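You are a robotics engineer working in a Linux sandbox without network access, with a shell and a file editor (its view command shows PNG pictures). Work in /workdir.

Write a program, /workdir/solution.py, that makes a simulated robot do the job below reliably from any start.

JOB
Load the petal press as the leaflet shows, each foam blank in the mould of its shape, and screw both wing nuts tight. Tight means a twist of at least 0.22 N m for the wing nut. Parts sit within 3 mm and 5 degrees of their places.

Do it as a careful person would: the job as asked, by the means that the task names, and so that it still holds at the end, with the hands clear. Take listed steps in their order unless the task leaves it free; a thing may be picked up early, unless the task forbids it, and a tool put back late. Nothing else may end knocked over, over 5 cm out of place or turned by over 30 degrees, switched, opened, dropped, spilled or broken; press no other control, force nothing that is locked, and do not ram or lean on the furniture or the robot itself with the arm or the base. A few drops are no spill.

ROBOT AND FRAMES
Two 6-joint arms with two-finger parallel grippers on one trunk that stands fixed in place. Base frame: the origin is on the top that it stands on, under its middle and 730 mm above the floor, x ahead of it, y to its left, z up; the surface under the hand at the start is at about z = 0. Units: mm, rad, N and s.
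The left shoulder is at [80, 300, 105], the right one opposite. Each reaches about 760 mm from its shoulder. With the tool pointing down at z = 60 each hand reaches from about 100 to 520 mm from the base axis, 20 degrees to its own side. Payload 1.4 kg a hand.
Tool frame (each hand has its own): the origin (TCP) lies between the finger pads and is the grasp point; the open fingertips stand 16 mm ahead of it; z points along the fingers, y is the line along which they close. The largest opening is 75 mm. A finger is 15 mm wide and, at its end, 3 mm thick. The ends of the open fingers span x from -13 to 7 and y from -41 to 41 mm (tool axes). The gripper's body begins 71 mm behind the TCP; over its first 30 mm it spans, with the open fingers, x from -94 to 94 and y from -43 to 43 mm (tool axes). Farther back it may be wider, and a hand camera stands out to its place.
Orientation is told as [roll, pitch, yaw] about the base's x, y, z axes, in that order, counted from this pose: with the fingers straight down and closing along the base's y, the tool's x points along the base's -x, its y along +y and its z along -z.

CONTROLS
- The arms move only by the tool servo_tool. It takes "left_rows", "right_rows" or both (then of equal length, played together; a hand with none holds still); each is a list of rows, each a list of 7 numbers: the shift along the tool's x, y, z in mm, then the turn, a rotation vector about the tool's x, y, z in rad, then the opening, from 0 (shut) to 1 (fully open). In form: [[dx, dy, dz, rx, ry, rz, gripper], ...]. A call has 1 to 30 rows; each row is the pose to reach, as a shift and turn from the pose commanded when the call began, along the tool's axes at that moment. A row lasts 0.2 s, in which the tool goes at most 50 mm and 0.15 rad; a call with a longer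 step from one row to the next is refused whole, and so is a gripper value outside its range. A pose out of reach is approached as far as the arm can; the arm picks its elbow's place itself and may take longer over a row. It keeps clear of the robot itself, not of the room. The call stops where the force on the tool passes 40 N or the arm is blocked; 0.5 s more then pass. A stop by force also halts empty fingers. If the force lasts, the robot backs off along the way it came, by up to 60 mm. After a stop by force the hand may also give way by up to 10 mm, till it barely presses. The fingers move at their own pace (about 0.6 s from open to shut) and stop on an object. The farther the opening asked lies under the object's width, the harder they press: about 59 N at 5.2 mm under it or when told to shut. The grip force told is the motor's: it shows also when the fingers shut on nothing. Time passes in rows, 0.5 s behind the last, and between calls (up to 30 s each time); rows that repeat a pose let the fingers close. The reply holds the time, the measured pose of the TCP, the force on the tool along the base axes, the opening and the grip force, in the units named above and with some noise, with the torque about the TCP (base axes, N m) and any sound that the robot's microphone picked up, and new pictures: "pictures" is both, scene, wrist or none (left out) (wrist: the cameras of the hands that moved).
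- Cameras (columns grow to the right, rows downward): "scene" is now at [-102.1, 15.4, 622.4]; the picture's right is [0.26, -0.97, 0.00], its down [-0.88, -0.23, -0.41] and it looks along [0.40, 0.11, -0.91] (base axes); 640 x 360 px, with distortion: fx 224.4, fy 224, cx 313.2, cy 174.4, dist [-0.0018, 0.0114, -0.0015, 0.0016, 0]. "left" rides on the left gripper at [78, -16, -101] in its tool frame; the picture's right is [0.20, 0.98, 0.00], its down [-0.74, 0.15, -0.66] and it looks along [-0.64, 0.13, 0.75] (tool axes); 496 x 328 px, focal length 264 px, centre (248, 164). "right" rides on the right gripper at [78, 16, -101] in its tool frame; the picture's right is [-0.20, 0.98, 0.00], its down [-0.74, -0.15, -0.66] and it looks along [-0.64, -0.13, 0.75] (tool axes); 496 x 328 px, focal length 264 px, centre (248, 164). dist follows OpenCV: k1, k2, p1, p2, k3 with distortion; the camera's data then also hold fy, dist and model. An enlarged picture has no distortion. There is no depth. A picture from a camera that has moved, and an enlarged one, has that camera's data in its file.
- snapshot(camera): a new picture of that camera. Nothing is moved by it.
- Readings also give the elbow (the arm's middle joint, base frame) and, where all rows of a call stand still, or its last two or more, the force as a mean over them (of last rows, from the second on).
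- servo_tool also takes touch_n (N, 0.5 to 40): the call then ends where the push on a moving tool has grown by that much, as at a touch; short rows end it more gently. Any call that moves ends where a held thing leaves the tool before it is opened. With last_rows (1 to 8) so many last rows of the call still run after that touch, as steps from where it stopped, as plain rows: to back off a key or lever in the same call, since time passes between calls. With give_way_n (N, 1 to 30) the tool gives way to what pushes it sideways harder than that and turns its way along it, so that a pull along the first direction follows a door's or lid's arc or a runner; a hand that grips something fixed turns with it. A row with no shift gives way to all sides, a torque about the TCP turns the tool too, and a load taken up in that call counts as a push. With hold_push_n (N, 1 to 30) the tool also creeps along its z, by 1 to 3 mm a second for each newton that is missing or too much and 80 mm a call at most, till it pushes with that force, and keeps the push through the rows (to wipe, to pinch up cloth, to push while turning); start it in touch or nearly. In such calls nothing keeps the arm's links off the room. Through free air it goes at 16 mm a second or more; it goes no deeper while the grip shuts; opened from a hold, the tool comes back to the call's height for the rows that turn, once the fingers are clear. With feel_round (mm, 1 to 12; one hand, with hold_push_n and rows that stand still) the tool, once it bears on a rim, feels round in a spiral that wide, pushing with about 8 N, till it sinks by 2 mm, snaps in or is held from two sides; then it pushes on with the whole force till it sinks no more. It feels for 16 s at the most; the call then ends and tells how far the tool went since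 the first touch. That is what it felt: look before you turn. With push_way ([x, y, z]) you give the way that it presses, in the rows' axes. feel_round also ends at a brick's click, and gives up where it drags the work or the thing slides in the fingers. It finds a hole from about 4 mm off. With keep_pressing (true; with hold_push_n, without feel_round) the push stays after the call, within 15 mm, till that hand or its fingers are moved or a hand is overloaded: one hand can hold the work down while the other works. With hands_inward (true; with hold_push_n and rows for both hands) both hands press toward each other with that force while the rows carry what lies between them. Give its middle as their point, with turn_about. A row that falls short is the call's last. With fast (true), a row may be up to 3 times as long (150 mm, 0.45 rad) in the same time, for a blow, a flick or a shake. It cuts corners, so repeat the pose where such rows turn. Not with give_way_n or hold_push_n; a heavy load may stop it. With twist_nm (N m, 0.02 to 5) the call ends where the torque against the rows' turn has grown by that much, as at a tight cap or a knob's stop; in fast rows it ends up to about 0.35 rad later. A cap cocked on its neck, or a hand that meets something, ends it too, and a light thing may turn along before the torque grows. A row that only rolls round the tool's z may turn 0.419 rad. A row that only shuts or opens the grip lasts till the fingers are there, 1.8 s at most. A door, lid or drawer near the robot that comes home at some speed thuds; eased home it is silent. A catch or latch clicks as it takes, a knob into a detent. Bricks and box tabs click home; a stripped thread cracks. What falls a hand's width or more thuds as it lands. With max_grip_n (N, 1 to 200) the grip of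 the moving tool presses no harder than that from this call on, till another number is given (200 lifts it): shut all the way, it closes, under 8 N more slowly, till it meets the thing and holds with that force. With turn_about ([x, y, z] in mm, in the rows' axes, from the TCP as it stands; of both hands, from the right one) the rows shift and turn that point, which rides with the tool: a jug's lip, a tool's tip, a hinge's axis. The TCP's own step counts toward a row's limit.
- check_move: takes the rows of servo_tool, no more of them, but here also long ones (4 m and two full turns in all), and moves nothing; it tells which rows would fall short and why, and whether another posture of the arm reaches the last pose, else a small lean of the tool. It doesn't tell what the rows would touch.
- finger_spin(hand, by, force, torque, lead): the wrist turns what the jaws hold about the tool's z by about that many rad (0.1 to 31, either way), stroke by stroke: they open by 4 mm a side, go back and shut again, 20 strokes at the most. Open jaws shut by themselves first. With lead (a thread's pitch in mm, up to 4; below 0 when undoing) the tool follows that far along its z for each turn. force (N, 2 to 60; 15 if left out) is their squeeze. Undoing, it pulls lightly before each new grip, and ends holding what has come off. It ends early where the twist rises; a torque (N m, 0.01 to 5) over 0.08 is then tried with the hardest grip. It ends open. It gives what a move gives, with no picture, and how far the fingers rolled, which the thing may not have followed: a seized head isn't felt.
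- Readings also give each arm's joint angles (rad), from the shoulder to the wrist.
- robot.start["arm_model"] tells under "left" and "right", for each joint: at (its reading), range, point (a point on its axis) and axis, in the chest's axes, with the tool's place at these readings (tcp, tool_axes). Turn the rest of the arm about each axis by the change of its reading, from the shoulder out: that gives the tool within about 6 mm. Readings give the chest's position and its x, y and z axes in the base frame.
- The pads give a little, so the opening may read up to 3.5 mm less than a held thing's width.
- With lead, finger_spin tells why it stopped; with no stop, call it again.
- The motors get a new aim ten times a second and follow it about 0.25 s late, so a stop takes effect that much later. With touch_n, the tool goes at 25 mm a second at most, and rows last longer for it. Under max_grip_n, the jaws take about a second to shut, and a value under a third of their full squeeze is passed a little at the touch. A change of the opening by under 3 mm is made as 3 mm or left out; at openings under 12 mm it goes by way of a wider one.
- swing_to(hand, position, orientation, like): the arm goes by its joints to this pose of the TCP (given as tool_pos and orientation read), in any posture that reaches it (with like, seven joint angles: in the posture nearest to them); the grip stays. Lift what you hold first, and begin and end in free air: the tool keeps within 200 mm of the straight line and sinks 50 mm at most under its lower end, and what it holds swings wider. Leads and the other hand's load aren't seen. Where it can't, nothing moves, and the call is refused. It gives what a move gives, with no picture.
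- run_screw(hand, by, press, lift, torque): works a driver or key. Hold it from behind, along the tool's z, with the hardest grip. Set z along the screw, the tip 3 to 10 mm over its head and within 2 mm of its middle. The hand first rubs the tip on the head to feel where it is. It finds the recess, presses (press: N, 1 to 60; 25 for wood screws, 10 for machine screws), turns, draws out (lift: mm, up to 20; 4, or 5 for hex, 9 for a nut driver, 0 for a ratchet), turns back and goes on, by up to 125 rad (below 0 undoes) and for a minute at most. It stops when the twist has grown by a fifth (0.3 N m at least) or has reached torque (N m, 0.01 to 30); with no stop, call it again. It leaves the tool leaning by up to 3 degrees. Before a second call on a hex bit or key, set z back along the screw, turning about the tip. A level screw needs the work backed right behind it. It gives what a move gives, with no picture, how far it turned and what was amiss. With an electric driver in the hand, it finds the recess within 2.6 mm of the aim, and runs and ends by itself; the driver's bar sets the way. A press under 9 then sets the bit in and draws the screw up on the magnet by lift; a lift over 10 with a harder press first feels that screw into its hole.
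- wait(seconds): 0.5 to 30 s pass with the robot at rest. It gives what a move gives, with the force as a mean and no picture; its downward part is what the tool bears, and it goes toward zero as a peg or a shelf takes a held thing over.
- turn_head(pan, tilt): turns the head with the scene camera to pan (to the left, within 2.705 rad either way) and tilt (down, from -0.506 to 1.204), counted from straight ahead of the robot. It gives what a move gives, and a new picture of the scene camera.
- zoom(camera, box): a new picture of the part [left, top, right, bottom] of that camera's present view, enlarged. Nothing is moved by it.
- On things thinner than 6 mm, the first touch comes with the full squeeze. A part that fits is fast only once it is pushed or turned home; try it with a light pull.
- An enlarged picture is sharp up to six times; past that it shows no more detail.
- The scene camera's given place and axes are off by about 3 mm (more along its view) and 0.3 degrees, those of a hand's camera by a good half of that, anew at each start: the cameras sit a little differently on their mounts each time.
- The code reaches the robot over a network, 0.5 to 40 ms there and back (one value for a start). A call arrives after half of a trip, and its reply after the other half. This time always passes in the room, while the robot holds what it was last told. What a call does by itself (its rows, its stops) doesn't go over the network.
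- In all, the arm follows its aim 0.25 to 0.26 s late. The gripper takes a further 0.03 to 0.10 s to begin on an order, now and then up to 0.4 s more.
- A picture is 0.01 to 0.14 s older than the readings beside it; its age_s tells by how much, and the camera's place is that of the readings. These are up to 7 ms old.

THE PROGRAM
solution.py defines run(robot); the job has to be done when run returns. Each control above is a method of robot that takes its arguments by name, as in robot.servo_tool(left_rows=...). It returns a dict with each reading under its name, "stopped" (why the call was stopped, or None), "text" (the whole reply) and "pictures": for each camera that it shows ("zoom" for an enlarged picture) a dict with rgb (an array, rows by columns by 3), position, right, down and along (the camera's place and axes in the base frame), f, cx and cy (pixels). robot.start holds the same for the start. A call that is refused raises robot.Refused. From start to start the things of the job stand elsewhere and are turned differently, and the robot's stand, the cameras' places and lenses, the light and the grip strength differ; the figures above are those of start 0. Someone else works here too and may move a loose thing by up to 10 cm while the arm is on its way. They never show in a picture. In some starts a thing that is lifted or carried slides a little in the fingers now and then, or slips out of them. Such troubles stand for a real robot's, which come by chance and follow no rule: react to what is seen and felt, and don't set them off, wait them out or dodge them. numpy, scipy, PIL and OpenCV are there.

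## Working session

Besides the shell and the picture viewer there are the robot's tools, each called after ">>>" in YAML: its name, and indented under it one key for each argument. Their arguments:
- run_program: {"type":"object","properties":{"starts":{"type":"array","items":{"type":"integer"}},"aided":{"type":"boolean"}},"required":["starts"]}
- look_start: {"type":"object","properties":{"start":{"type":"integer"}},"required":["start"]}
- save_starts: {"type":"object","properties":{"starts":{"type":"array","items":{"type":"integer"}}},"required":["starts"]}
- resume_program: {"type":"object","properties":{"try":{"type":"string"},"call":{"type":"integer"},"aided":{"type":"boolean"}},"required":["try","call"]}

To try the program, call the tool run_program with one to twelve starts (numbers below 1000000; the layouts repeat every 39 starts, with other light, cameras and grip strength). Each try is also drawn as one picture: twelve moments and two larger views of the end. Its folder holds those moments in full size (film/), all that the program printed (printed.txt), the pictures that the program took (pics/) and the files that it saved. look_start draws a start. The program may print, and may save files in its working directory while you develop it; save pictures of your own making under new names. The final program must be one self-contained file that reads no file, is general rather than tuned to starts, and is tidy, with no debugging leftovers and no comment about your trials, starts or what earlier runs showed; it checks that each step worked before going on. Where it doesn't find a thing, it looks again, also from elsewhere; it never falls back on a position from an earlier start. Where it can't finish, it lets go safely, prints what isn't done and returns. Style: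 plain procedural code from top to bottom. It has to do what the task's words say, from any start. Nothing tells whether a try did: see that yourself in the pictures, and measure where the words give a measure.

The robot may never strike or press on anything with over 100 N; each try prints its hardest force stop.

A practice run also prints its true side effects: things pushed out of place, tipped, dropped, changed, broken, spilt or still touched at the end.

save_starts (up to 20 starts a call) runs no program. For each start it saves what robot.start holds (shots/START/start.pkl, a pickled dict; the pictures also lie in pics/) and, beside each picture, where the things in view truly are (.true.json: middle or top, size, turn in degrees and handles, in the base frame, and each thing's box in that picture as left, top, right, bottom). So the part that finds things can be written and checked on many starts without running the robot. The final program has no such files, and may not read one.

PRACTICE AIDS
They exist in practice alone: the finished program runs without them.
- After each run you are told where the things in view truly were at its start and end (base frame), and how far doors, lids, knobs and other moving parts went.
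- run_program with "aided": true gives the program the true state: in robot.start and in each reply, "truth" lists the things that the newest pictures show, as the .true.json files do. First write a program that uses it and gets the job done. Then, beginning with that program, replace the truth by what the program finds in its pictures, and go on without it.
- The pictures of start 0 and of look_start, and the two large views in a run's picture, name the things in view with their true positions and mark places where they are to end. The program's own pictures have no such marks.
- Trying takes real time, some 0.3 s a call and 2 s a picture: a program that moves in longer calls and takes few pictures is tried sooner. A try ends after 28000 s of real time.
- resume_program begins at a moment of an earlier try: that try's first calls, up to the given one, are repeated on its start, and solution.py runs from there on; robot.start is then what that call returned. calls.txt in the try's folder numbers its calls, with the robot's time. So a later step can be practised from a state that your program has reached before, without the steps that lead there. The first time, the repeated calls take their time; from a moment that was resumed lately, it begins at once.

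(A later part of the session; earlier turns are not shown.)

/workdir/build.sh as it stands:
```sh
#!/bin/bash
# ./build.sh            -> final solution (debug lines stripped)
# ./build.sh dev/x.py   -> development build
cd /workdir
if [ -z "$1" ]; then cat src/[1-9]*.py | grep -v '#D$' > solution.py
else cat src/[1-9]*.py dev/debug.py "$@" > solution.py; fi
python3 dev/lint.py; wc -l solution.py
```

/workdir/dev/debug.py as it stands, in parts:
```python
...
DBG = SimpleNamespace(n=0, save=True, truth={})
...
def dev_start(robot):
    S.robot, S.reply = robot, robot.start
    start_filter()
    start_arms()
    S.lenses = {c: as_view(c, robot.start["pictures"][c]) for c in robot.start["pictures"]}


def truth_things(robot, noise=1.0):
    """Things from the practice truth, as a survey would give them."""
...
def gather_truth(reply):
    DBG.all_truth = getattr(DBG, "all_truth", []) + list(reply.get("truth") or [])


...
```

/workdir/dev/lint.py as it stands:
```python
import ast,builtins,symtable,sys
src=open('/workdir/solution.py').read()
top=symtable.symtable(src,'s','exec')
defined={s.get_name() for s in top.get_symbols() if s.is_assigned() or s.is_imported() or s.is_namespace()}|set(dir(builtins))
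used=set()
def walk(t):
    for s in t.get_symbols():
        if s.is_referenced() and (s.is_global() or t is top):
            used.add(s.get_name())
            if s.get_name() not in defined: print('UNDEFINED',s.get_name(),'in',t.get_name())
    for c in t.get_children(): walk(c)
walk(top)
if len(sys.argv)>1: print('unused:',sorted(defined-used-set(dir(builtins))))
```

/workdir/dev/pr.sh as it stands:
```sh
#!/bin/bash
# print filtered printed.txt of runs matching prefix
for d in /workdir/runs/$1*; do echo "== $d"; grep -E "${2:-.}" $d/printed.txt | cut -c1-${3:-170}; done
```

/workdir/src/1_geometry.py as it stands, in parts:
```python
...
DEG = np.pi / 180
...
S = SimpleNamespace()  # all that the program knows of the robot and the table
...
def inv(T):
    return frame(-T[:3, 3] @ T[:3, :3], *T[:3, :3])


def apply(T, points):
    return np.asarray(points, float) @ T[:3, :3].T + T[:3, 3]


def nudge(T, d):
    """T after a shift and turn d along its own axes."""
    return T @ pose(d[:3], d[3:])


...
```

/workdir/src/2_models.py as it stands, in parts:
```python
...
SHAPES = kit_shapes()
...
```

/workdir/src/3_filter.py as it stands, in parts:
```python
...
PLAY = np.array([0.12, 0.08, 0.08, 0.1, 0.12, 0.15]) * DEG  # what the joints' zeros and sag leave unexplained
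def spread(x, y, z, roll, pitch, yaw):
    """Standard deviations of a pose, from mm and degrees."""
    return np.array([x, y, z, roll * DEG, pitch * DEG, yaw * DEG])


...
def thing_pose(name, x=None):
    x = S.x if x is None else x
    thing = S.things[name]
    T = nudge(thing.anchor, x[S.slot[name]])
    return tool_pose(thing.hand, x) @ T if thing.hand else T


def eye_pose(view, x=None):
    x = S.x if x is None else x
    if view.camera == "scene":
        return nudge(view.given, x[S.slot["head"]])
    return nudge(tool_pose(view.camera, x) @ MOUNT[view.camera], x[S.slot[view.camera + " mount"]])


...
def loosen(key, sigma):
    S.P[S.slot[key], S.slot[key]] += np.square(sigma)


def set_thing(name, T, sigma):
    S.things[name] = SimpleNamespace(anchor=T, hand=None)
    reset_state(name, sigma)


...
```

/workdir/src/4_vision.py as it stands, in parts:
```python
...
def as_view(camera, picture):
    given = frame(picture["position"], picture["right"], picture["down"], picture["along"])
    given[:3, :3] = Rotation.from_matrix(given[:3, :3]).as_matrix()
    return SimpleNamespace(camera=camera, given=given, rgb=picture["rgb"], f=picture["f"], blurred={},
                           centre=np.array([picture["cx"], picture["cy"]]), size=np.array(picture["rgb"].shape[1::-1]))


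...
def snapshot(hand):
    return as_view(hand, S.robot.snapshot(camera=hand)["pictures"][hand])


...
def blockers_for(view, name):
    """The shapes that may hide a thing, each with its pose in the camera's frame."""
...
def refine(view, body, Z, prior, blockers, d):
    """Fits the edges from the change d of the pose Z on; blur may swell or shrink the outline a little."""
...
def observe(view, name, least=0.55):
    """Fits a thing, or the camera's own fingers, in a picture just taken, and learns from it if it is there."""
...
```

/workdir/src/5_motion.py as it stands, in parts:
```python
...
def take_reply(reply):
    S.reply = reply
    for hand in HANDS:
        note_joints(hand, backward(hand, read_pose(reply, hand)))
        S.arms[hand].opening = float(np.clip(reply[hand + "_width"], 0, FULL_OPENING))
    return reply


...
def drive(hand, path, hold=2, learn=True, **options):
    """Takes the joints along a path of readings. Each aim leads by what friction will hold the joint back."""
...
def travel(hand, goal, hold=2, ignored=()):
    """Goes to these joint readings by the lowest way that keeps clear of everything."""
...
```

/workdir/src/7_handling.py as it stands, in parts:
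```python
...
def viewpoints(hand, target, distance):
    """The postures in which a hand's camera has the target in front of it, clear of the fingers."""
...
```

>>> run_program:
  starts: [6,8]
  aided: true

```text
start 6: the program ran to its end; ended at 89 s after 41 calls; force stops 0; side effects: none; picture: runs/015_start6/film.png
truly, at the start (base frame, mm): press base middle [317.0, 214.0, 59.0], turned 173.0 degrees; petal mould middle [359.0, 550.0, 12.0], turned -99.0 degrees; leaf blank middle [375.0, 385.0, 16.0], turned -90.0 degrees; mould cover middle [506.0, -212.0, 12.0], turned -96.0 degrees; petal mould middle [544.0, 520.0, 11.0], turned -3.0 degrees; lily blank middle [480.0, 385.0, 16.0], turned -90.0 degrees; mould cover middle [364.0, -141.0, 12.0], turned 105.0 degrees; petal mould middle [205.0, 590.0, 11.0], turned -146.0 degrees; tulip blank middle [270.0, 385.0, 16.0], turned -90.0 degrees; mould cover middle [198.0, -51.0, 11.0], turned -159.0 degrees; clamp bar middle [437.0, 99.0, 7.0], turned -1.0 degrees; washer middle [315.0, 35.0, 15.0], turned 90.0 degrees; washer middle [315.0, -27.0, 15.0], turned 90.0 degrees; wing nut middle [59.0, -96.0, 9.0], turned -56.0 degrees; wing nut middle [240.0, 72.0, 8.0], turned 111.0 degrees; parts board middle [375.0, 485.0, 7.0], turned -90.0 degrees
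truly, at the end (base frame, mm): press base middle [317.0, 214.0, 59.0], turned 173.0 degrees; petal mould middle [359.0, 550.0, 12.0], turned -99.0 degrees; leaf blank middle [375.0, 385.0, 16.0], turned -90.0 degrees; mould cover middle [506.0, -212.0, 12.0], turned -96.0 degrees; petal mould middle [544.0, 520.0, 11.0], turned -3.0 degrees; lily blank middle [480.0, 385.0, 16.0], turned -90.0 degrees; mould cover middle [364.0, -141.0, 12.0], turned 105.0 degrees; petal mould middle [205.0, 590.0, 11.0], turned -146.0 degrees; tulip blank middle [270.0, 385.0, 16.0], turned -90.0 degrees; mould cover middle [198.0, -51.0, 11.0], turned -159.0 degrees; clamp bar middle [437.0, 99.0, 7.0], turned -1.0 degrees; washer middle [315.0, 35.0, 15.0], turned 90.0 degrees; washer middle [315.0, -27.0, 15.0], turned 90.0 degrees; wing nut middle [59.0, -96.0, 9.0], turned -56.0 degrees; wing nut middle [240.0, 72.0, 8.0], turned 111.0 degrees; parts board middle [375.0, 485.0, 7.0], turned -90.0 degrees
5.78 -3.06 -0.16  0.51  0.18]
   fit#2 scene orange cover: q=0.92 n=280 chi=0.4 d=[-1.19  0.91  0.77  0.3   0.22 -0.51]
   fit#3 scene lily: q=0.96 n=92 chi=0.5 d=[-1.51 -1.18  0.19  0.09  0.5   0.58]
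   travel left h=0 margin=5 ends 30 30
   fit#4 left fingers: q=0.85 n=146 chi=1.6 d=[-1.85 -0.83 -0.   -0.1  -0.05  0.12]
   fit#5 left base: q=0.81 n=427 chi=6.2 d=[-10.46   4.76  10.33  -1.25   2.89  -1.45]
   travel left h=160 margin=5 ends 30 30
   fit#6 left fingers: q=0.81 n=146 chi=0.2 d=[-0.05 -0.03 -0.12 -0.01  0.03 -0.02]
   fit#7 left base: q=0.87 n=392 chi=11.2 d=[ 2.93  2.63 -2.75  0.89 -0.52  0.22]
   travel left h=160 margin=5 ends 30 30
   fit#8 left base: q=0.79 n=340 chi=34.8 d=[ 2.57 -4.28 -3.4  -0.16  0.41 -0.16]
   travel left h=160 margin=5 ends 30 30
   fit#9 left base: q=0.82 n=402 chi=16.0 d=[-2.32 -5.93  0.47 -0.16  0.35  0.71]
   travel left h=0 margin=0 ends 30 30
   fit#10 left base: q=0.76 n=446 chi=25.2 d=[ 1.87  7.16  0.43 -0.07 -0.28 -0.02]
   travel left h=0 margin=5 ends 30 30
   fit#11 left base: q=0.83 n=469 chi=8.8 d=[-2.05 -4.78  1.48 -0.25  0.22  0.46]
   travel left h=210 margin=5 ends 30 30
   fit#12 left base: q=0.78 n=481 chi=9.9 d=[-1.47 -2.23  1.21 -0.35  0.14 -0.18]
   travel left h=210 margin=5 ends 30 30
   fit#13 left base: q=0.79 n=307 chi=10.5 d=[ 2.27 -1.23 -1.67  0.14 -0.45 -0.1 ]
   travel left h=210 margin=3 ends 30 25
   fit#14 left base: q=0.82 n=397 chi=2.3 d=[ 0.43  0.72 -0.14  0.18  0.12 -0.  ]
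   travel left h=210 margin=4 ends 26 30
   fit#15 left base: q=0.77 n=419 chi=3.6 d=[-0.62 -1.   -0.12 -0.2   0.19 -0.22]
   travel left h=0 margin=2 ends 30 30
   fit#16 left base: q=0.80 n=389 chi=11.3 d=[-0.57  2.55  0.4   0.12 -0.03 -0.18]
   travel left h=210 margin=5 ends 30 30
   fit#17 left base: q=0.81 n=402 chi=2.3 d=[-1.14 -0.79  0.47  0.01  0.12  0.16]
   travel left h=0 margin=2 ends 30 30
   fit#18 left base: q=0.81 n=423 chi=0.8 d=[ 0.6   0.27 -0.23  0.02 -0.12  0.04]
   travel left h=0 margin=4 ends 30 30
   fit#19 left base: q=0.86 n=351 chi=7.8 d=[-0.79 -2.47  0.09 -0.07  0.09  0.27]
   left zeros [ 1.87  0.28  0.48  1.96 -1.77 -0.54] +- [0.2  0.2  0.34 0.12 0.06 0.2 ]
   left sag [-0.    0.21  0.41] +- [0.15 0.28 0.18]
   left mount [ 1.49 -1.79 -1.   -0.11 -0.1  -0.15] +- [0.34 0.26 0.35 0.06 0.11 0.11]
   head [  3.3    5.26 -11.11  -0.53  -0.09  -0.32] +- [1.57 1.84 1.23 0.13 0.12 0.15]
   THING base [309.22 215.41   0.08] yaw 173.8 z-axis [0. 0. 1.] +- [0.55 0.9  0.2  0.04 0.05 0.19]

start 8: the program ran to its end; ended at 83 s after 40 calls; force stops 0; side effects: none; picture: runs/015_start8/film.png
truly, at the start (base frame, mm): press base middle [259.0, 135.0, 59.0], turned -83.0 degrees; petal mould middle [302.0, 509.0, 12.0], turned -93.0 degrees; leaf blank middle [295.0, 347.0, 16.0], turned -93.0 degrees; mould cover middle [487.0, -219.0, 12.0], turned 169.0 degrees; petal mould middle [410.0, 573.0, 12.0], turned -79.0 degrees; lily blank middle [400.0, 343.0, 16.0], turned -93.0 degrees; mould cover middle [325.0, -207.0, 12.0], turned -90.0 degrees; petal mould middle [116.0, 538.0, 10.0], turned 45.0 degrees; tulip blank middle [190.0, 352.0, 16.0], turned -93.0 degrees; mould cover middle [154.0, -242.0, 10.0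], turned 92.0 degrees; clamp bar middle [410.0, 58.0, 11.0], turned 95.0 degrees; washer middle [265.0, -15.0, 15.0], turned 90.0 degrees; washer middle [265.0, -77.0, 15.0], turned 90.0 degrees; wing nut middle [210.0, -100.0, 15.0], turned 73.0 degrees; wing nut middle [91.0, -12.0, 9.0], turned -157.0 degrees; parts board middle [325.0, -145.0, 7.0], turned -90.0 degrees
truly, at the end (base frame, mm): press base middle [259.0, 135.0, 59.0], turned -83.0 degrees; petal mould middle [302.0, 509.0, 12.0], turned -93.0 degrees; leaf blank middle [295.0, 347.0, 16.0], turned -93.0 degrees; mould cover middle [487.0, -219.0, 12.0], turned 169.0 degrees; petal mould middle [410.0, 573.0, 12.0], turned -79.0 degrees; lily blank middle [400.0, 343.0, 16.0], turned -93.0 degrees; mould cover middle [325.0, -207.0, 12.0], turned -90.0 degrees; petal mould middle [116.0, 538.0, 10.0], turned 45.0 degrees; tulip blank middle [190.0, 352.0, 16.0], turned -93.0 degrees; mould cover middle [154.0, -242.0, 10.0], turned 92.0 degrees; clamp bar middle [410.0, 58.0, 11.0], turned 95.0 degrees; washer middle [265.0, -15.0, 15.0], turned 90.0 degrees; washer middle [265.0, -77.0, 15.0], turned 90.0 degrees; wing nut middle [210.0, -100.0, 15.0], turned 73.0 degrees; wing nut middle [91.0, -12.0, 9.0], turned -157.0 degrees; parts board middle [299.0, 447.0, 7.0], turned -93.0 degrees
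=457 chi=0.7 d=[-0.06  0.71  2.24  0.11 -0.17 -0.36]
   fit#2 scene orange cover: q=0.85 n=280 chi=0.3 d=[-0.23  0.79 -1.06 -0.42 -0.09  0.04]
   fit#3 scene lily: q=0.95 n=92 chi=0.5 d=[ 0.12 -1.42 -0.83 -0.55  0.08  0.61]
   travel left h=0 margin=5 ends 30 30
   fit#4 left fingers: q=0.84 n=146 chi=0.7 d=[-1.21  1.09  1.04 -0.08 -0.02 -0.02]
   fit#5 left base: q=0.83 n=457 chi=2.2 d=[ 0.83  2.45  3.64  0.01 -1.05  2.89]
   travel left h=160 margin=1 ends 30 30
   fit#6 left fingers: q=0.79 n=146 chi=0.0 d=[-0.01  0.    0.09  0.    0.02 -0.01]
   fit#7 left base: q=0.82 n=367 chi=7.7 d=[-2.17 -3.05 -3.42 -0.52  0.9  -0.31]
   travel left h=0 margin=5 ends 30 30
   fit#8 left base: q=0.80 n=440 chi=5.7 d=[-1.92  0.86  0.3   0.01 -0.01  0.34]
   travel left h=0 margin=1 ends 30 30
   fit#9 left base: q=0.83 n=434 chi=8.5 d=[ 3.95 -1.85  1.12 -0.01 -0.93 -0.25]
   travel left h=210 margin=2 ends 28 30
   fit#10 left base: q=0.84 n=390 chi=6.4 d=[-0.03  0.35  1.69 -0.01 -0.19  0.2 ]
   travel left h=0 margin=5 ends 30 30
   fit#11 left base: q=0.83 n=434 chi=3.5 d=[-0.75 -0.09  0.47 -0.15  0.17 -0.16]
   travel left h=0 margin=5 ends 30 30
   fit#12 left base: q=0.76 n=383 chi=2.0 d=[-0.04  0.6  -0.14 -0.08  0.09  0.14]
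   travel left h=0 margin=5 ends 30 30
   fit#13 left base: q=0.86 n=421 chi=2.1 d=[ 1.14 -0.23  0.55 -0.05 -0.2  -0.  ]
   travel left h=160 margin=5 ends 30 30
   fit#14 left base: q=0.81 n=391 chi=6.3 d=[-1.78 -0.59  0.34 -0.15 -0.01  0.17]
   travel left h=0 margin=5 ends 30 30
   fit#15 left base: q=0.86 n=292 chi=5.2 d=[ 1.27 -0.9   0.66  0.01 -0.22 -0.07]
   travel left h=210 margin=5 ends 30 30
   fit#16 left base: q=0.83 n=435 chi=1.0 d=[ 0.14 -1.04 -0.19 -0.12  0.01 -0.09]
   travel left h=210 margin=4 ends 30 29
   fit#17 left base: q=0.78 n=336 chi=5.4 d=[-0.66 -0.02 -0.07 -0.27 -0.1   0.05]
   travel left h=160 margin=4 ends 29 30
   fit#18 left base: q=0.87 n=401 chi=1.8 d=[ 0.58  0.2   0.87 -0.05 -0.11 -0.01]
   travel left h=160 margin=5 ends 30 30
   fit#19 left base: q=0.79 n=433 chi=0.5 d=[-0.15 -0.02 -0.18 -0.07 -0.03  0.1 ]
   left zeros [ 0.91  0.16  0.21  0.24 -0.7   4.11] +- [0.19 0.18 0.33 0.12 0.07 0.21]
   left sag [0.03 0.25 0.26] +- [0.16 0.27 0.18]
   left mount [-0.95 -0.42 -1.53  0.04  0.02  0.04] +- [0.35 0.26 0.34 0.06 0.11 0.11]
   head [-2.49  0.55  1.22 -0.16 -0.01  0.29] +- [1.35 1.62 0.6  0.12 0.11 0.15]
   THING base [258.01 137.5    0.07] yaw -83.7 z-axis [0. 0. 1.] +- [0.63 0.66 0.2  0.05 0.05 0.17]
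```

```bash
cd /workdir; dev/pr.sh 015 'fit|zeros|sag|mount|head|THING'
```

```text
== /workdir/runs/015_start6
   fit#1 scene base: q=0.86 n=494 chi=4.2 d=[-9.76 -5.78 -3.06 -0.16  0.51  0.18]
   fit#2 scene orange cover: q=0.92 n=280 chi=0.4 d=[-1.19  0.91  0.77  0.3   0.22 -0.51]
   fit#3 scene lily: q=0.96 n=92 chi=0.5 d=[-1.51 -1.18  0.19  0.09  0.5   0.58]
   fit#4 left fingers: q=0.85 n=146 chi=1.6 d=[-1.85 -0.83 -0.   -0.1  -0.05  0.12]
   fit#5 left base: q=0.81 n=427 chi=6.2 d=[-10.46   4.76  10.33  -1.25   2.89  -1.45]
   fit#6 left fingers: q=0.81 n=146 chi=0.2 d=[-0.05 -0.03 -0.12 -0.01  0.03 -0.02]
   fit#7 left base: q=0.87 n=392 chi=11.2 d=[ 2.93  2.63 -2.75  0.89 -0.52  0.22]
   fit#8 left base: q=0.79 n=340 chi=34.8 d=[ 2.57 -4.28 -3.4  -0.16  0.41 -0.16]
   fit#9 left base: q=0.82 n=402 chi=16.0 d=[-2.32 -5.93  0.47 -0.16  0.35  0.71]
   fit#10 left base: q=0.76 n=446 chi=25.2 d=[ 1.87  7.16  0.43 -0.07 -0.28 -0.02]
   fit#11 left base: q=0.83 n=469 chi=8.8 d=[-2.05 -4.78  1.48 -0.25  0.22  0.46]
   fit#12 left base: q=0.78 n=481 chi=9.9 d=[-1.47 -2.23  1.21 -0.35  0.14 -0.18]
   fit#13 left base: q=0.79 n=307 chi=10.5 d=[ 2.27 -1.23 -1.67  0.14 -0.45 -0.1 ]
   fit#14 left base: q=0.82 n=397 chi=2.3 d=[ 0.43  0.72 -0.14  0.18  0.12 -0.  ]
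   fit#15 left base: q=0.77 n=419 chi=3.6 d=[-0.62 -1.   -0.12 -0.2   0.19 -0.22]
   fit#16 left base: q=0.80 n=389 chi=11.3 d=[-0.57  2.55  0.4   0.12 -0.03 -0.18]
   fit#17 left base: q=0.81 n=402 chi=2.3 d=[-1.14 -0.79  0.47  0.01  0.12  0.16]
   fit#18 left base: q=0.81 n=423 chi=0.8 d=[ 0.6   0.27 -0.23  0.02 -0.12  0.04]
   fit#19 left base: q=0.86 n=351 chi=7.8 d=[-0.79 -2.47  0.09 -0.07  0.09  0.27]
   left zeros [ 1.87  0.28  0.48  1.96 -1.77 -0.54] +- [0.2  0.2  0.34 0.12 0.06 0.2 ]
   left sag [-0.    0.21  0.41] +- [0.15 0.28 0.18]
   left mount [ 1.49 -1.79 -1.   -0.11 -0.1  -0.15] +- [0.34 0.26 0.35 0.06 0.11 0.11]
   head [  3.3    5.26 -11.11  -0.53  -0.09  -0.32] +- [1.57 1.84 1.23 0.13 0.12 0.15]
   THING base [309.22 215.41   0.08] yaw 173.8 z-axis [0. 0. 1.] +- [0.55 0.9  0.2  0.04 0.05 0.19]
== /workdir/runs/015_start8
   fit#1 scene base: q=0.73 n=457 chi=0.7 d=[-0.06  0.71  2.24  0.11 -0.17 -0.36]
   fit#2 scene orange cover: q=0.85 n=280 chi=0.3 d=[-0.23  0.79 -1.06 -0.42 -0.09  0.04]
   fit#3 scene lily: q=0.95 n=92 chi=0.5 d=[ 0.12 -1.42 -0.83 -0.55  0.08  0.61]
   fit#4 left fingers: q=0.84 n=146 chi=0.7 d=[-1.21  1.09  1.04 -0.08 -0.02 -0.02]
   fit#5 left base: q=0.83 n=457 chi=2.2 d=[ 0.83  2.45  3.64  0.01 -1.05  2.89]
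   fit#6 left fingers: q=0.79 n=146 chi=0.0 d=[-0.01  0.    0.09  0.    0.02 -0.01]
   fit#7 left base: q=0.82 n=367 chi=7.7 d=[-2.17 -3.05 -3.42 -0.52  0.9  -0.31]
   fit#8 left base: q=0.80 n=440 chi=5.7 d=[-1.92  0.86  0.3   0.01 -0.01  0.34]
   fit#9 left base: q=0.83 n=434 chi=8.5 d=[ 3.95 -1.85  1.12 -0.01 -0.93 -0.25]
   fit#10 left base: q=0.84 n=390 chi=6.4 d=[-0.03  0.35  1.69 -0.01 -0.19  0.2 ]
   fit#11 left base: q=0.83 n=434 chi=3.5 d=[-0.75 -0.09  0.47 -0.15  0.17 -0.16]
   fit#12 left base: q=0.76 n=383 chi=2.0 d=[-0.04  0.6  -0.14 -0.08  0.09  0.14]
   fit#13 left base: q=0.86 n=421 chi=2.1 d=[ 1.14 -0.23  0.55 -0.05 -0.2  -0.  ]
   fit#14 left base: q=0.81 n=391 chi=6.3 d=[-1.78 -0.59  0.34 -0.15 -0.01  0.17]
   fit#15 left base: q=0.86 n=292 chi=5.2 d=[ 1.27 -0.9   0.66  0.01 -0.22 -0.07]
   fit#16 left base: q=0.83 n=435 chi=1.0 d=[ 0.14 -1.04 -0.19 -0.12  0.01 -0.09]
   fit#17 left base: q=0.78 n=336 chi=5.4 d=[-0.66 -0.02 -0.07 -0.27 -0.1   0.05]
   fit#18 left base: q=0.87 n=401 chi=1.8 d=[ 0.58  0.2   0.87 -0.05 -0.11 -0.01]
   fit#19 left base: q=0.79 n=433 chi=0.5 d=[-0.15 -0.02 -0.18 -0.07 -0.03  0.1 ]
   left zeros [ 0.91  0.16  0.21  0.24 -0.7   4.11] +- [0.19 0.18 0.33 0.12 0.07 0.21]
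   left sag [0.03 0.25 0.26] +- [0.16 0.27 0.18]
   left mount [-0.95 -0.42 -1.53  0.04  0.02  0.04] +- [0.35 0.26 0.34 0.06 0.11 0.11]
   head [-2.49  0.55  1.22 -0.16 -0.01  0.29] +- [1.35 1.62 0.6  0.12 0.11 0.15]
   THING base [258.01 137.5    0.07] yaw -83.7 z-axis [0. 0. 1.] +- [0.63 0.66 0.2  0.05 0.05 0.17]
```

```bash
cd /workdir; cat > dev/e4.py <<'E'


def run(robot):
    dev_start(robot)
    DBG.save = False
    gather_truth(robot.start)
    r = take_reply(robot.turn_head(pan=0.15, tilt=1.05))
    gather_truth(r)
    S.lenses["scene"] = as_view("scene", r["pictures"]["scene"])
    truth_things(robot)
    hand = "left"; arm = S.arms[hand]; rng = np.random.default_rng(0); log = []
    centre = apply(thing_pose("base"), (0, 0, 35))
    P = [q for d in (200, 250, 300) for q in viewpoints(hand, centre, d)]
    for k in range(26):
        q = P[rng.integers(len(P))]
        way = rng.choice([-1, 1], 6)
        travel(hand, q - way * 2 * DEG, hold=1)
        drive(hand, [q], hold=3)
        view = snapshot(hand)
        if k < 2: observe(view, "fingers")
        loosen(hand + " play", 2 * PLAY)
        Z = inv(eye_pose(view)) @ thing_pose("base")
        ok = observe(view, "base", 0.62)
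        Z = inv(eye_pose(view)) @ thing_pose("base")
        f = refine(view, SHAPES["base"], Z, np.diag(spread(5, 5, 5, 2, 2, 2) ** 2), blockers_for(view, "base"), np.zeros(6))
        if ok and f.quality > 0.66:
            log.append(dict(q=arm.q, way=way, aim=arm.aim, Z=nudge(Z, f.d), H=f.information))
        set_thing("base", thing_pose("base"), spread(1, 1, 0.2, 0.05, 0.05, 0.3))
    pickle.dump((log, DBG.named["base"], S.x[S.slot["left mount"]]), open("out.pkl", "wb"))
E
./build.sh dev/e4.py
```

```text
965 solution.py
```

>>> run_program:
  starts: [6,10,12,15]
  aided: true

```text
start 6: the program ran to its end; ended at 140 s after 86 calls; force stops 0; side effects: none; picture: runs/016_start6/film.png
truly, at the start (base frame, mm): press base middle [317.0, 214.0, 59.0], turned 173.0 degrees; petal mould middle [359.0, 550.0, 12.0], turned -99.0 degrees; leaf blank middle [375.0, 385.0, 16.0], turned -90.0 degrees; mould cover middle [506.0, -212.0, 12.0], turned -96.0 degrees; petal mould middle [544.0, 520.0, 11.0], turned -3.0 degrees; lily blank middle [480.0, 385.0, 16.0], turned -90.0 degrees; mould cover middle [364.0, -141.0, 12.0], turned 105.0 degrees; petal mould middle [205.0, 590.0, 11.0], turned -146.0 degrees; tulip blank middle [270.0, 385.0, 16.0], turned -90.0 degrees; mould cover middle [198.0, -51.0, 11.0], turned -159.0 degrees; clamp bar middle [437.0, 99.0, 7.0], turned -1.0 degrees; washer middle [315.0, 35.0, 15.0], turned 90.0 degrees; washer middle [315.0, -27.0, 15.0], turned 90.0 degrees; wing nut middle [59.0, -96.0, 9.0], turned -56.0 degrees; wing nut middle [240.0, 72.0, 8.0], turned 111.0 degrees; parts board middle [375.0, 485.0, 7.0], turned -90.0 degrees
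truly, at the end (base frame, mm): press base middle [317.0, 214.0, 59.0], turned 173.0 degrees; petal mould middle [359.0, 550.0, 12.0], turned -99.0 degrees; leaf blank middle [375.0, 385.0, 16.0], turned -90.0 degrees; mould cover middle [506.0, -212.0, 12.0], turned -96.0 degrees; petal mould middle [544.0, 520.0, 11.0], turned -3.0 degrees; lily blank middle [480.0, 385.0, 16.0], turned -90.0 degrees; mould cover middle [364.0, -141.0, 12.0], turned 105.0 degrees; petal mould middle [205.0, 590.0, 11.0], turned -146.0 degrees; tulip blank middle [270.0, 385.0, 16.0], turned -90.0 degrees; mould cover middle [198.0, -51.0, 11.0], turned -159.0 degrees; clamp bar middle [437.0, 99.0, 7.0], turned -1.0 degrees; washer middle [315.0, 35.0, 15.0], turned 90.0 degrees; washer middle [315.0, -27.0, 15.0], turned 90.0 degrees; wing nut middle [59.0, -96.0, 9.0], turned -56.0 degrees; wing nut middle [240.0, 72.0, 8.0], turned 111.0 degrees; parts board middle [375.0, -95.0, 7.0], turned -90.0 degrees
=459 chi=5.4 d=[-1.48  2.1   0.42 -0.3   0.02 -0.85]
   travel left h=160 margin=5 ends 30 30
   fit#9 left base: q=0.78 n=297 chi=7.7 d=[ 4.56 -1.26 -1.16 -0.04 -0.32 -0.6 ]
   travel left h=160 margin=5 ends 30 30
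   fit#10 left base: q=0.80 n=417 chi=10.3 d=[-1.3  -7.35  0.08 -0.71  0.09  0.19]
   travel left h=210 margin=5 ends 30 30
   fit#11 left base: q=0.86 n=372 chi=2.1 d=[ 0.86  2.83 -0.21  0.4  -0.16 -0.04]
   travel left h=0 margin=5 ends 26 30
   fit#12 left base: q=0.84 n=374 chi=0.9 d=[-0.32  1.36  0.33  0.23 -0.04  0.03]
   travel left h=0 margin=3 ends 24 18
   fit#13 left base: q=0.84 n=377 chi=1.9 d=[-0.41  2.45  0.99  0.25  0.1  -0.27]
   travel left h=160 margin=5 ends 23 30
   fit#14 left base: q=0.81 n=482 chi=2.1 d=[-1.72  0.04  1.22 -0.22  0.34  0.07]
   travel left h=210 margin=5 ends 30 30
   fit#15 left base: q=0.85 n=471 chi=3.4 d=[ 0.2  -1.33 -1.02 -0.1  -0.32  0.8 ]
   travel left h=0 margin=5 ends 30 30
   fit#16 left base: q=0.85 n=345 chi=3.8 d=[ 0.6  -2.01 -0.55  0.03 -0.08 -0.42]
   travel left h=160 margin=3 ends 30 29
   fit#17 left base: q=0.83 n=384 chi=2.4 d=[ 0.29  2.59  0.5   0.4  -0.06 -0.22]
   travel left h=160 margin=3 ends 24 30
   fit#18 left base: q=0.83 n=342 chi=1.5 d=[-0.08 -1.92 -0.77 -0.13 -0.1  -0.16]
   travel left h=0 margin=5 ends 30 30
   fit#19 left base: q=0.86 n=352 chi=1.0 d=[ 0.42  0.17 -0.58  0.17 -0.19 -0.09]
   travel left h=160 margin=5 ends 30 30
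   fit#20 left base: q=0.82 n=335 chi=6.3 d=[ 3.5  -1.55 -2.13 -0.09 -0.4   0.11]
   travel left h=160 margin=5 ends 30 30
   fit#21 left base: q=0.83 n=421 chi=3.7 d=[-0.73 -4.31 -0.44 -0.45 -0.02  0.28]
   travel left h=0 margin=3 ends 30 12
   fit#22 left base: q=0.82 n=324 chi=3.3 d=[ 0.9  -1.18 -1.71 -0.21 -0.1   0.28]
   travel left h=210 margin=5 ends 30 30
   fit#23 left base: q=0.83 n=457 chi=7.9 d=[-2.79  4.01  0.34  0.1   0.05 -0.07]
   travel left h=0 margin=5 ends 30 30
   fit#24 left base: q=0.82 n=402 chi=4.7 d=[ 0.94 -2.82 -0.42 -0.15  0.01 -0.37]
   travel left h=0 margin=5 ends 30 30
   fit#25 left base: q=0.84 n=377 chi=4.4 d=[-0.17  2.12 -1.63  0.31 -0.11  0.06]
   travel left h=210 margin=5 ends 27 30
   fit#26 left base: q=0.74 n=457 chi=15.8 d=[-0.3   8.65  1.8   0.75  0.22 -0.04]
   travel left h=210 margin=3 ends 30 24
   fit#27 left base: q=0.85 n=313 chi=6.6 d=[ 3.3  -1.45 -1.3  -0.03 -0.29 -0.78]
   travel left h=210 margin=5 ends 30 30
   fit#28 left base: q=0.79 n=481 chi=3.9 d=[-3.19 -0.27  1.3  -0.32  0.33 -0.19]

start 10: the program ran to its end; ended at 149 s after 87 calls; force stops 0; side effects: none; picture: runs/016_start10/film.png
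truly, at the start (base frame, mm): press base middle [273.0, 203.0, 59.0], turned 25.0 degrees; petal mould middle [356.0, 540.0, 12.0], turned -93.0 degrees; leaf blank middle [349.0, 378.0, 16.0], turned -93.0 degrees; mould cover middle [544.0, -172.0, 11.0], turned -116.0 degrees; petal mould middle [508.0, 554.0, 12.0], turned -87.0 degrees; lily blank middle [454.0, 373.0, 16.0], turned -93.0 degrees; mould cover middle [361.0, -252.0, 12.0], turned 102.0 degrees; petal mould middle [243.0, 621.0, 12.0], turned -63.0 degrees; tulip blank middle [244.0, 383.0, 16.0], turned -93.0 degrees; mould cover middle [201.0, -192.0, 11.0], turned -149.0 degrees; clamp bar middle [467.0, 62.0, 13.0], turned 87.0 degrees; washer middle [315.0, 35.0, 15.0], turned 90.0 degrees; washer middle [315.0, -27.0, 15.0], turned 90.0 degrees; wing nut middle [125.0, 67.0, 9.0], turned -93.0 degrees; wing nut middle [261.0, -55.0, 15.0], turned -14.0 degrees; parts board middle [353.0, 478.0, 7.0], turned -93.0 degrees
truly, at the end (base frame, mm): press base middle [273.0, 203.0, 59.0], turned 25.0 degrees; petal mould middle [356.0, 540.0, 12.0], turned -93.0 degrees; mould cover middle [544.0, -172.0, 11.0], turned -116.0 degrees; mould cover middle [361.0, -252.0, 12.0], turned 102.0 degrees; petal mould middle [243.0, 621.0, 12.0], turned -63.0 degrees; tulip blank middle [244.0, 383.0, 16.0], turned -93.0 degrees; mould cover middle [201.0, -192.0, 11.0], turned -149.0 degrees; clamp bar middle [467.0, 62.0, 13.0], turned 87.0 degrees; washer middle [315.0, 35.0, 15.0], turned 90.0 degrees; washer middle [315.0, -27.0, 15.0], turned 90.0 degrees; wing nut middle [125.0, 67.0, 9.0], turned -93.0 degrees; wing nut middle [261.0, -55.0, 15.0], turned -14.0 degrees; parts board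 middle [375.0, -95.0, 7.0], turned -90.0 degrees; parts board middle [353.0, 478.0, 7.0], turned -93.0 degrees; leaflet middle [649.0, 190.0, 133.0], turned -90.0 degrees
=0.84 n=394 chi=2.1 d=[-2.86 -1.48  0.16 -0.13  0.22 -0.25]
   travel left h=160 margin=3 ends 30 28
   fit#9 left base: q=0.86 n=289 chi=4.3 d=[-1.58  0.88  1.51  0.03 -0.21 -0.35]
   travel left h=330 margin=-2 ends 30 24
   fit#10 left base: q=0.82 n=411 chi=9.9 d=[ 4.25  0.59 -0.2  -0.24  0.06  0.4 ]
   travel left h=0 margin=5 ends 30 30
   fit#11 left base: q=0.89 n=366 chi=8.1 d=[-5.   -2.5  -0.38  0.16  0.39 -0.17]
   travel left h=0 margin=5 ends 30 30
   fit#12 left base: q=0.90 n=364 chi=2.0 d=[-1.33 -0.49 -0.18  0.19 -0.08 -0.06]
   travel left h=0 margin=5 ends 30 30
   fit#13 left base: q=0.90 n=382 chi=2.0 d=[-2.13 -0.97  0.03  0.08  0.06 -0.43]
   travel left h=0 margin=5 ends 30 30
   fit#14 left base: q=0.88 n=427 chi=1.5 d=[ 0.37  2.41 -1.22  0.36  0.15  0.16]
   travel left h=160 margin=3 ends 30 25
   fit#15 left base: q=0.89 n=415 chi=2.5 d=[-0.66 -0.64 -0.76  0.14 -0.11  0.12]
   travel left h=0 margin=5 ends 28 30
   fit#16 left base: q=0.87 n=360 chi=4.5 d=[ 0.7   2.13  0.01  0.08  0.1  -0.44]
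   travel left h=0 margin=5 ends 30 30
   fit#17 left base: q=0.88 n=364 chi=1.5 d=[-0.69 -1.28  0.08  0.03 -0.09  0.03]
   travel left h=0 margin=5 ends 30 30
   fit#18 left base: q=0.87 n=367 chi=2.9 d=[ 1.63  1.66  0.07  0.14  0.02 -0.21]
   travel left h=0 margin=5 ends 30 30
   fit#19 left base: q=0.86 n=379 chi=1.0 d=[-0.14  0.61 -0.41  0.17  0.17 -0.13]
   travel left h=160 margin=5 ends 30 30
   fit#20 left base: q=0.83 n=279 chi=3.4 d=[-1.38  0.04  0.3  -0.09 -0.04  0.5 ]
   travel left h=210 margin=3 ends 30 26
   fit#21 left base: q=0.82 n=410 chi=9.6 d=[ 3.14  1.58 -0.2  -0.2   0.22  0.35]
   travel left h=210 margin=1 ends 28 25
   fit#22 left base: q=0.93 n=342 chi=8.4 d=[-1.99 -0.7  -0.97  0.28 -0.18  0.36]
   travel left h=210 margin=5 ends 30 30
   fit#23 left base: q=0.85 n=405 chi=1.7 d=[-0.04  1.33 -0.16  0.07  0.2  -0.11]
   travel left h=160 margin=4 ends 30 30
   fit#24 left base: q=0.87 n=417 chi=3.0 d=[ 0.49 -0.05  0.14 -0.24  0.05 -0.41]
   travel left h=0 margin=1 ends 30 30
   fit#25 left base: q=0.91 n=395 chi=0.7 d=[-0.37 -0.26  0.13 -0.1   0.19  0.15]
   travel left h=0 margin=5 ends 29 30
   fit#26 left base: q=0.86 n=442 chi=1.0 d=[-0.84 -1.13 -0.55  0.    0.04 -0.3 ]
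   travel left h=160 margin=3 ends 30 28
   fit#27 left base: q=0.83 n=299 chi=5.1 d=[-3.31 -1.13  0.1   0.04 -0.02 -0.16]
   travel left h=160 margin=5 ends 30 30
   fit#28 left base: q=0.88 n=430 chi=0.9 d=[-0.53  1.09 -0.53  0.26 -0.02 -0.28]

start 12: the program ran to its end; ended at 143 s after 83 calls; force stops 0; side effects: none; picture: runs/016_start12/film.png
truly, at the start (base frame, mm): press base middle [394.0, 256.0, 59.0], turned 163.0 degrees; petal mould middle [373.0, 596.0, 12.0], turned -90.0 degrees; leaf blank middle [374.0, 434.0, 16.0], turned -90.0 degrees; mould cover middle [456.0, -116.0, 12.0], turned 85.0 degrees; petal mould middle [532.0, 566.0, 12.0], turned -42.0 degrees; lily blank middle [479.0, 435.0, 16.0], turned -90.0 degrees; mould cover middle [375.0, -107.0, 12.0], turned -90.0 degrees; petal mould middle [201.0, 619.0, 11.0], turned -31.0 degrees; tulip blank middle [269.0, 434.0, 16.0], turned -90.0 degrees; mould cover middle [237.0, -134.0, 12.0], turned -62.0 degrees; clamp bar middle [440.0, 55.0, 13.0], turned 0.0 degrees; washer middle [315.0, 85.0, 15.0], turned 90.0 degrees; washer middle [315.0, 23.0, 15.0], turned 90.0 degrees; wing nut middle [226.0, -3.0, 15.0], turned -127.0 degrees; wing nut middle [149.0, 76.0, 9.0], turned -180.0 degrees; parts board middle [373.0, 534.0, 7.0], turned -90.0 degrees
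truly, at the end (base frame, mm): press base middle [394.0, 256.0, 59.0], turned 163.0 degrees; petal mould middle [373.0, 596.0, 12.0], turned -90.0 degrees; leaf blank middle [374.0, 434.0, 16.0], turned -90.0 degrees; mould cover middle [456.0, -116.0, 12.0], turned 85.0 degrees; petal mould middle [532.0, 566.0, 12.0], turned -42.0 degrees; lily blank middle [479.0, 435.0, 16.0], turned -90.0 degrees; mould cover middle [375.0, -107.0, 12.0], turned -90.0 degrees; tulip blank middle [269.0, 434.0, 16.0], turned -90.0 degrees; mould cover middle [237.0, -134.0, 12.0], turned -62.0 degrees; clamp bar middle [440.0, 55.0, 13.0], turned 0.0 degrees; washer middle [315.0, 85.0, 15.0], turned 90.0 degrees; washer middle [315.0, 23.0, 15.0], turned 90.0 degrees; wing nut middle [226.0, -3.0, 15.0], turned -127.0 degrees; wing nut middle [149.0, 76.0, 9.0], turned -180.0 degrees; parts board middle [375.0, -45.0, 7.0], turned -90.0 degrees; leaflet middle [643.0, 245.0, 133.0], turned -90.0 degrees
t base: q=0.74 n=492 chi=9.3 d=[-0.38  1.67 -3.39  0.61 -0.23 -0.27]
   travel left h=160 margin=5 ends 30 30
   fit#9 left base: q=0.82 n=297 chi=5.8 d=[ 2.3   0.96  2.4   0.04  0.12 -0.08]
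   travel left h=160 margin=3 ends 30 26
   fit#10 left base: q=0.78 n=440 chi=2.0 d=[ 0.14 -1.28 -1.82 -0.06 -0.19  0.15]
   travel left h=0 margin=5 ends 30 30
   fit#11 left base: q=0.85 n=429 chi=8.3 d=[-1.41  5.83 -0.72  0.39 -0.1   0.11]
   travel left h=0 margin=5 ends 30 30
   fit#12 left base: q=0.83 n=418 chi=2.2 d=[-0.03  2.32 -0.87 -0.05 -0.08 -0.14]
   travel left h=0 margin=5 ends 30 30
   fit#13 left base: q=0.78 n=357 chi=3.8 d=[ 0.94 -2.48 -0.57 -0.16 -0.13 -0.53]
   travel left h=0 margin=5 ends 30 30
   fit#14 left base: q=0.80 n=458 chi=14.0 d=[-1.22 -2.45 -3.3   0.59 -0.26  0.61]
   travel left h=210 margin=2 ends 30 30
   fit#15 left base: q=0.80 n=467 chi=2.1 d=[ 2.07  0.68 -2.2   0.17 -0.18 -0.03]
   travel left h=0 margin=5 ends 30 30
   fit#16 left base: q=0.85 n=461 chi=2.9 d=[ 1.49 -0.99 -0.65  0.26  0.04  0.19]
   travel left h=0 margin=5 ends 30 30
   fit#17 left base: q=0.79 n=359 chi=0.3 d=[ 0.89  0.18 -0.04  0.05 -0.02  0.05]
   travel left h=0 margin=5 ends 30 30
   fit#18 left base: q=0.83 n=460 chi=1.3 d=[ 0.6  -1.44 -0.65  0.16 -0.02  0.37]
   travel left h=0 margin=5 ends 30 30
   fit#19 left base: q=0.89 n=400 chi=8.5 d=[ 1.11 -5.41  2.73 -0.32  0.14  0.  ]
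   travel left h=210 margin=5 ends 30 30
   fit#20 left base: q=0.80 n=274 chi=6.1 d=[0.12 4.03 1.58 0.45 0.02 0.48]
   travel left h=160 margin=3 ends 30 30
   fit#21 left base: q=0.82 n=473 chi=7.8 d=[-0.8   6.16  0.08  0.44 -0.23 -0.02]
   travel left h=210 margin=5 ends 30 30
   fit#22 left base: q=0.87 n=363 chi=9.0 d=[ 1.14 -5.88  1.96 -0.22  0.18  0.24]
   travel left h=0 margin=2 ends 30 30
   fit#23 left base: q=0.82 n=397 chi=5.9 d=[-1.48  3.65 -0.41  0.22 -0.17  0.25]
   travel left h=0 margin=5 ends 30 30
   fit#24 left base: q=0.83 n=458 chi=7.6 d=[-1.48 -0.88 -1.76  0.45 -0.03  0.2 ]
   travel left h=0 margin=5 ends 30 30
   fit#25 left base: q=0.77 n=351 chi=1.2 d=[ 1.84  0.42 -0.28  0.02 -0.11 -0.23]
   travel left h=0 margin=5 ends 30 30
   fit#26 left base: q=0.79 n=398 chi=7.7 d=[-0.13 -1.92 -0.15  0.2   0.11 -0.5 ]
   travel left h=110 margin=1 ends 30 27
   fit#27 left base: q=0.79 n=350 chi=7.1 d=[ 2.4   0.13  2.33 -0.2   0.12 -0.17]
   travel left h=160 margin=5 ends 30 30
   fit#28 left base: q=0.85 n=456 chi=12.0 d=[-1.89  0.57 -2.22  0.58 -0.06  0.83]

start 15: the program ran to its end; ended at 148 s after 88 calls; force stops 0; side effects: none; picture: runs/016_start15/film.png
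truly, at the start (base frame, mm): press base middle [315.0, 201.0, 59.0], turned 40.0 degrees; petal mould middle [352.0, 637.0, 12.0], turned 172.0 degrees; leaf blank middle [375.0, 385.0, 16.0], turned -90.0 degrees; mould cover middle [489.0, -217.0, 12.0], turned -119.0 degrees; petal mould middle [541.0, 528.0, 12.0], turned 178.0 degrees; lily blank middle [480.0, 385.0, 16.0], turned -90.0 degrees; mould cover middle [375.0, -157.0, 12.0], turned -90.0 degrees; petal mould middle [109.0, 491.0, 6.0], turned 116.0 degrees; tulip blank middle [270.0, 385.0, 16.0], turned -90.0 degrees; mould cover middle [199.0, -197.0, 11.0], turned 170.0 degrees; clamp bar middle [492.0, -24.0, 13.0], turned 84.0 degrees; washer middle [315.0, 35.0, 15.0], turned 90.0 degrees; washer middle [315.0, -27.0, 15.0], turned 90.0 degrees; wing nut middle [171.0, 35.0, 9.0], turned 53.0 degrees; wing nut middle [253.0, -81.0, 15.0], turned 172.0 degrees; parts board middle [375.0, 485.0, 7.0], turned -90.0 degrees
truly, at the end (base frame, mm): press base middle [315.0, 201.0, 59.0], turned 40.0 degrees; petal mould middle [352.0, 637.0, 12.0], turned 172.0 degrees; leaf blank middle [375.0, 385.0, 16.0], turned -90.0 degrees; mould cover middle [489.0, -217.0, 12.0], turned -119.0 degrees; petal mould middle [541.0, 528.0, 12.0], turned 178.0 degrees; lily blank middle [480.0, 385.0, 16.0], turned -90.0 degrees; mould cover middle [375.0, -157.0, 12.0], turned -90.0 degrees; petal mould middle [109.0, 491.0, 6.0], turned 116.0 degrees; tulip blank middle [270.0, 385.0, 16.0], turned -90.0 degrees; mould cover middle [199.0, -197.0, 11.0], turned 170.0 degrees; clamp bar middle [492.0, -24.0, 13.0], turned 84.0 degrees; washer middle [315.0, 35.0, 15.0], turned 90.0 degrees; washer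 middle [315.0, -27.0, 15.0], turned 90.0 degrees; wing nut middle [171.0, 35.0, 9.0], turned 53.0 degrees; wing nut middle [253.0, -81.0, 15.0], turned 172.0 degrees; parts board middle [375.0, -95.0, 7.0], turned -90.0 degrees
q=0.86 n=321 chi=11.0 d=[-2.46  1.04  3.09 -0.42  0.08 -0.57]
   travel left h=0 margin=3 ends 30 22
   fit#9 left base: q=0.76 n=278 chi=11.2 d=[ 3.15  2.75  3.05 -0.01 -0.16 -0.14]
   travel left h=160 margin=4 ends 30 29
   fit#10 left base: q=0.86 n=398 chi=14.3 d=[-0.92 -4.59 -0.12  0.02  0.34  0.1 ]
   travel left h=0 margin=5 ends 28 30
   fit#11 left base: q=0.85 n=334 chi=1.1 d=[-1.54 -0.62  0.33 -0.15  0.18  0.19]
   travel left h=0 margin=5 ends 28 30
   fit#12 left base: q=0.85 n=343 chi=0.2 d=[-0.38  0.11 -0.04 -0.05  0.    0.05]
   travel left h=0 margin=3 ends 26 24
   fit#13 left base: q=0.85 n=334 chi=0.5 d=[-1.21 -0.77  0.18 -0.09  0.02 -0.17]
   travel left h=0 margin=5 ends 29 30
   fit#14 left base: q=0.84 n=363 chi=8.8 d=[-1.92  3.58  0.81 -0.03  0.15 -0.19]
   travel left h=0 margin=5 ends 30 30
   fit#15 left base: q=0.83 n=389 chi=16.7 d=[ 6.86  5.27 -2.88  0.7  -0.28  0.13]
   travel left h=0 margin=5 ends 30 30
   fit#16 left base: q=0.83 n=411 chi=5.9 d=[ 0.89  3.45 -0.24  0.06  0.11 -0.25]
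   travel left h=0 margin=4 ends 30 30
   fit#17 left base: q=0.83 n=339 chi=9.9 d=[-2.63 -4.17  1.54 -0.27  0.19  0.38]
   travel left h=0 margin=5 ends 27 30
   fit#18 left base: q=0.83 n=411 chi=8.3 d=[ 3.68  3.72  0.62  0.02 -0.15 -0.04]
   travel left h=0 margin=3 ends 30 30
   fit#19 left base: q=0.81 n=390 chi=16.9 d=[ 7.01 -0.59  1.43 -0.37 -0.09  0.53]
   travel left h=210 margin=2 ends 30 22
   fit#20 left base: q=0.86 n=281 chi=13.6 d=[-5.22 -1.99  1.23 -0.26  0.3   0.64]
   travel left h=0 margin=0 ends 30 29
   fit#21 left base: q=0.89 n=373 chi=8.1 d=[-3.02 -3.49 -0.05 -0.05  0.21 -0.  ]
   travel left h=0 margin=3 ends 30 23
   fit#22 left base: q=0.90 n=295 chi=0.5 d=[-0.39 -0.78  0.23 -0.03 -0.04  0.06]
   travel left h=210 margin=5 ends 30 30
   fit#23 left base: q=0.81 n=373 chi=15.4 d=[ 5.87  3.43  0.31 -0.09  0.04  0.35]
   travel left h=210 margin=5 ends 30 30
   fit#24 left base: q=0.86 n=417 chi=3.1 d=[ 1.16  2.2  -0.    0.05 -0.09 -0.27]
   travel left h=0 margin=5 ends 30 30
   fit#25 left base: q=0.87 n=331 chi=10.9 d=[-5.39 -1.59  0.68 -0.3   0.2   0.23]
   travel left h=0 margin=5 ends 30 30
   fit#26 left base: q=0.83 n=393 chi=7.4 d=[-4.67 -3.86  0.92 -0.27  0.09 -0.58]
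   travel left h=210 margin=3 ends 30 26
   fit#27 left base: q=0.81 n=290 chi=3.7 d=[ 2.92  1.82  0.58 -0.   -0.24 -0.01]
   travel left h=160 margin=4 ends 30 30
   fit#28 left base: q=0.84 n=362 chi=6.4 d=[-4.86  0.08  1.08 -0.1   0.24 -0.41]
```

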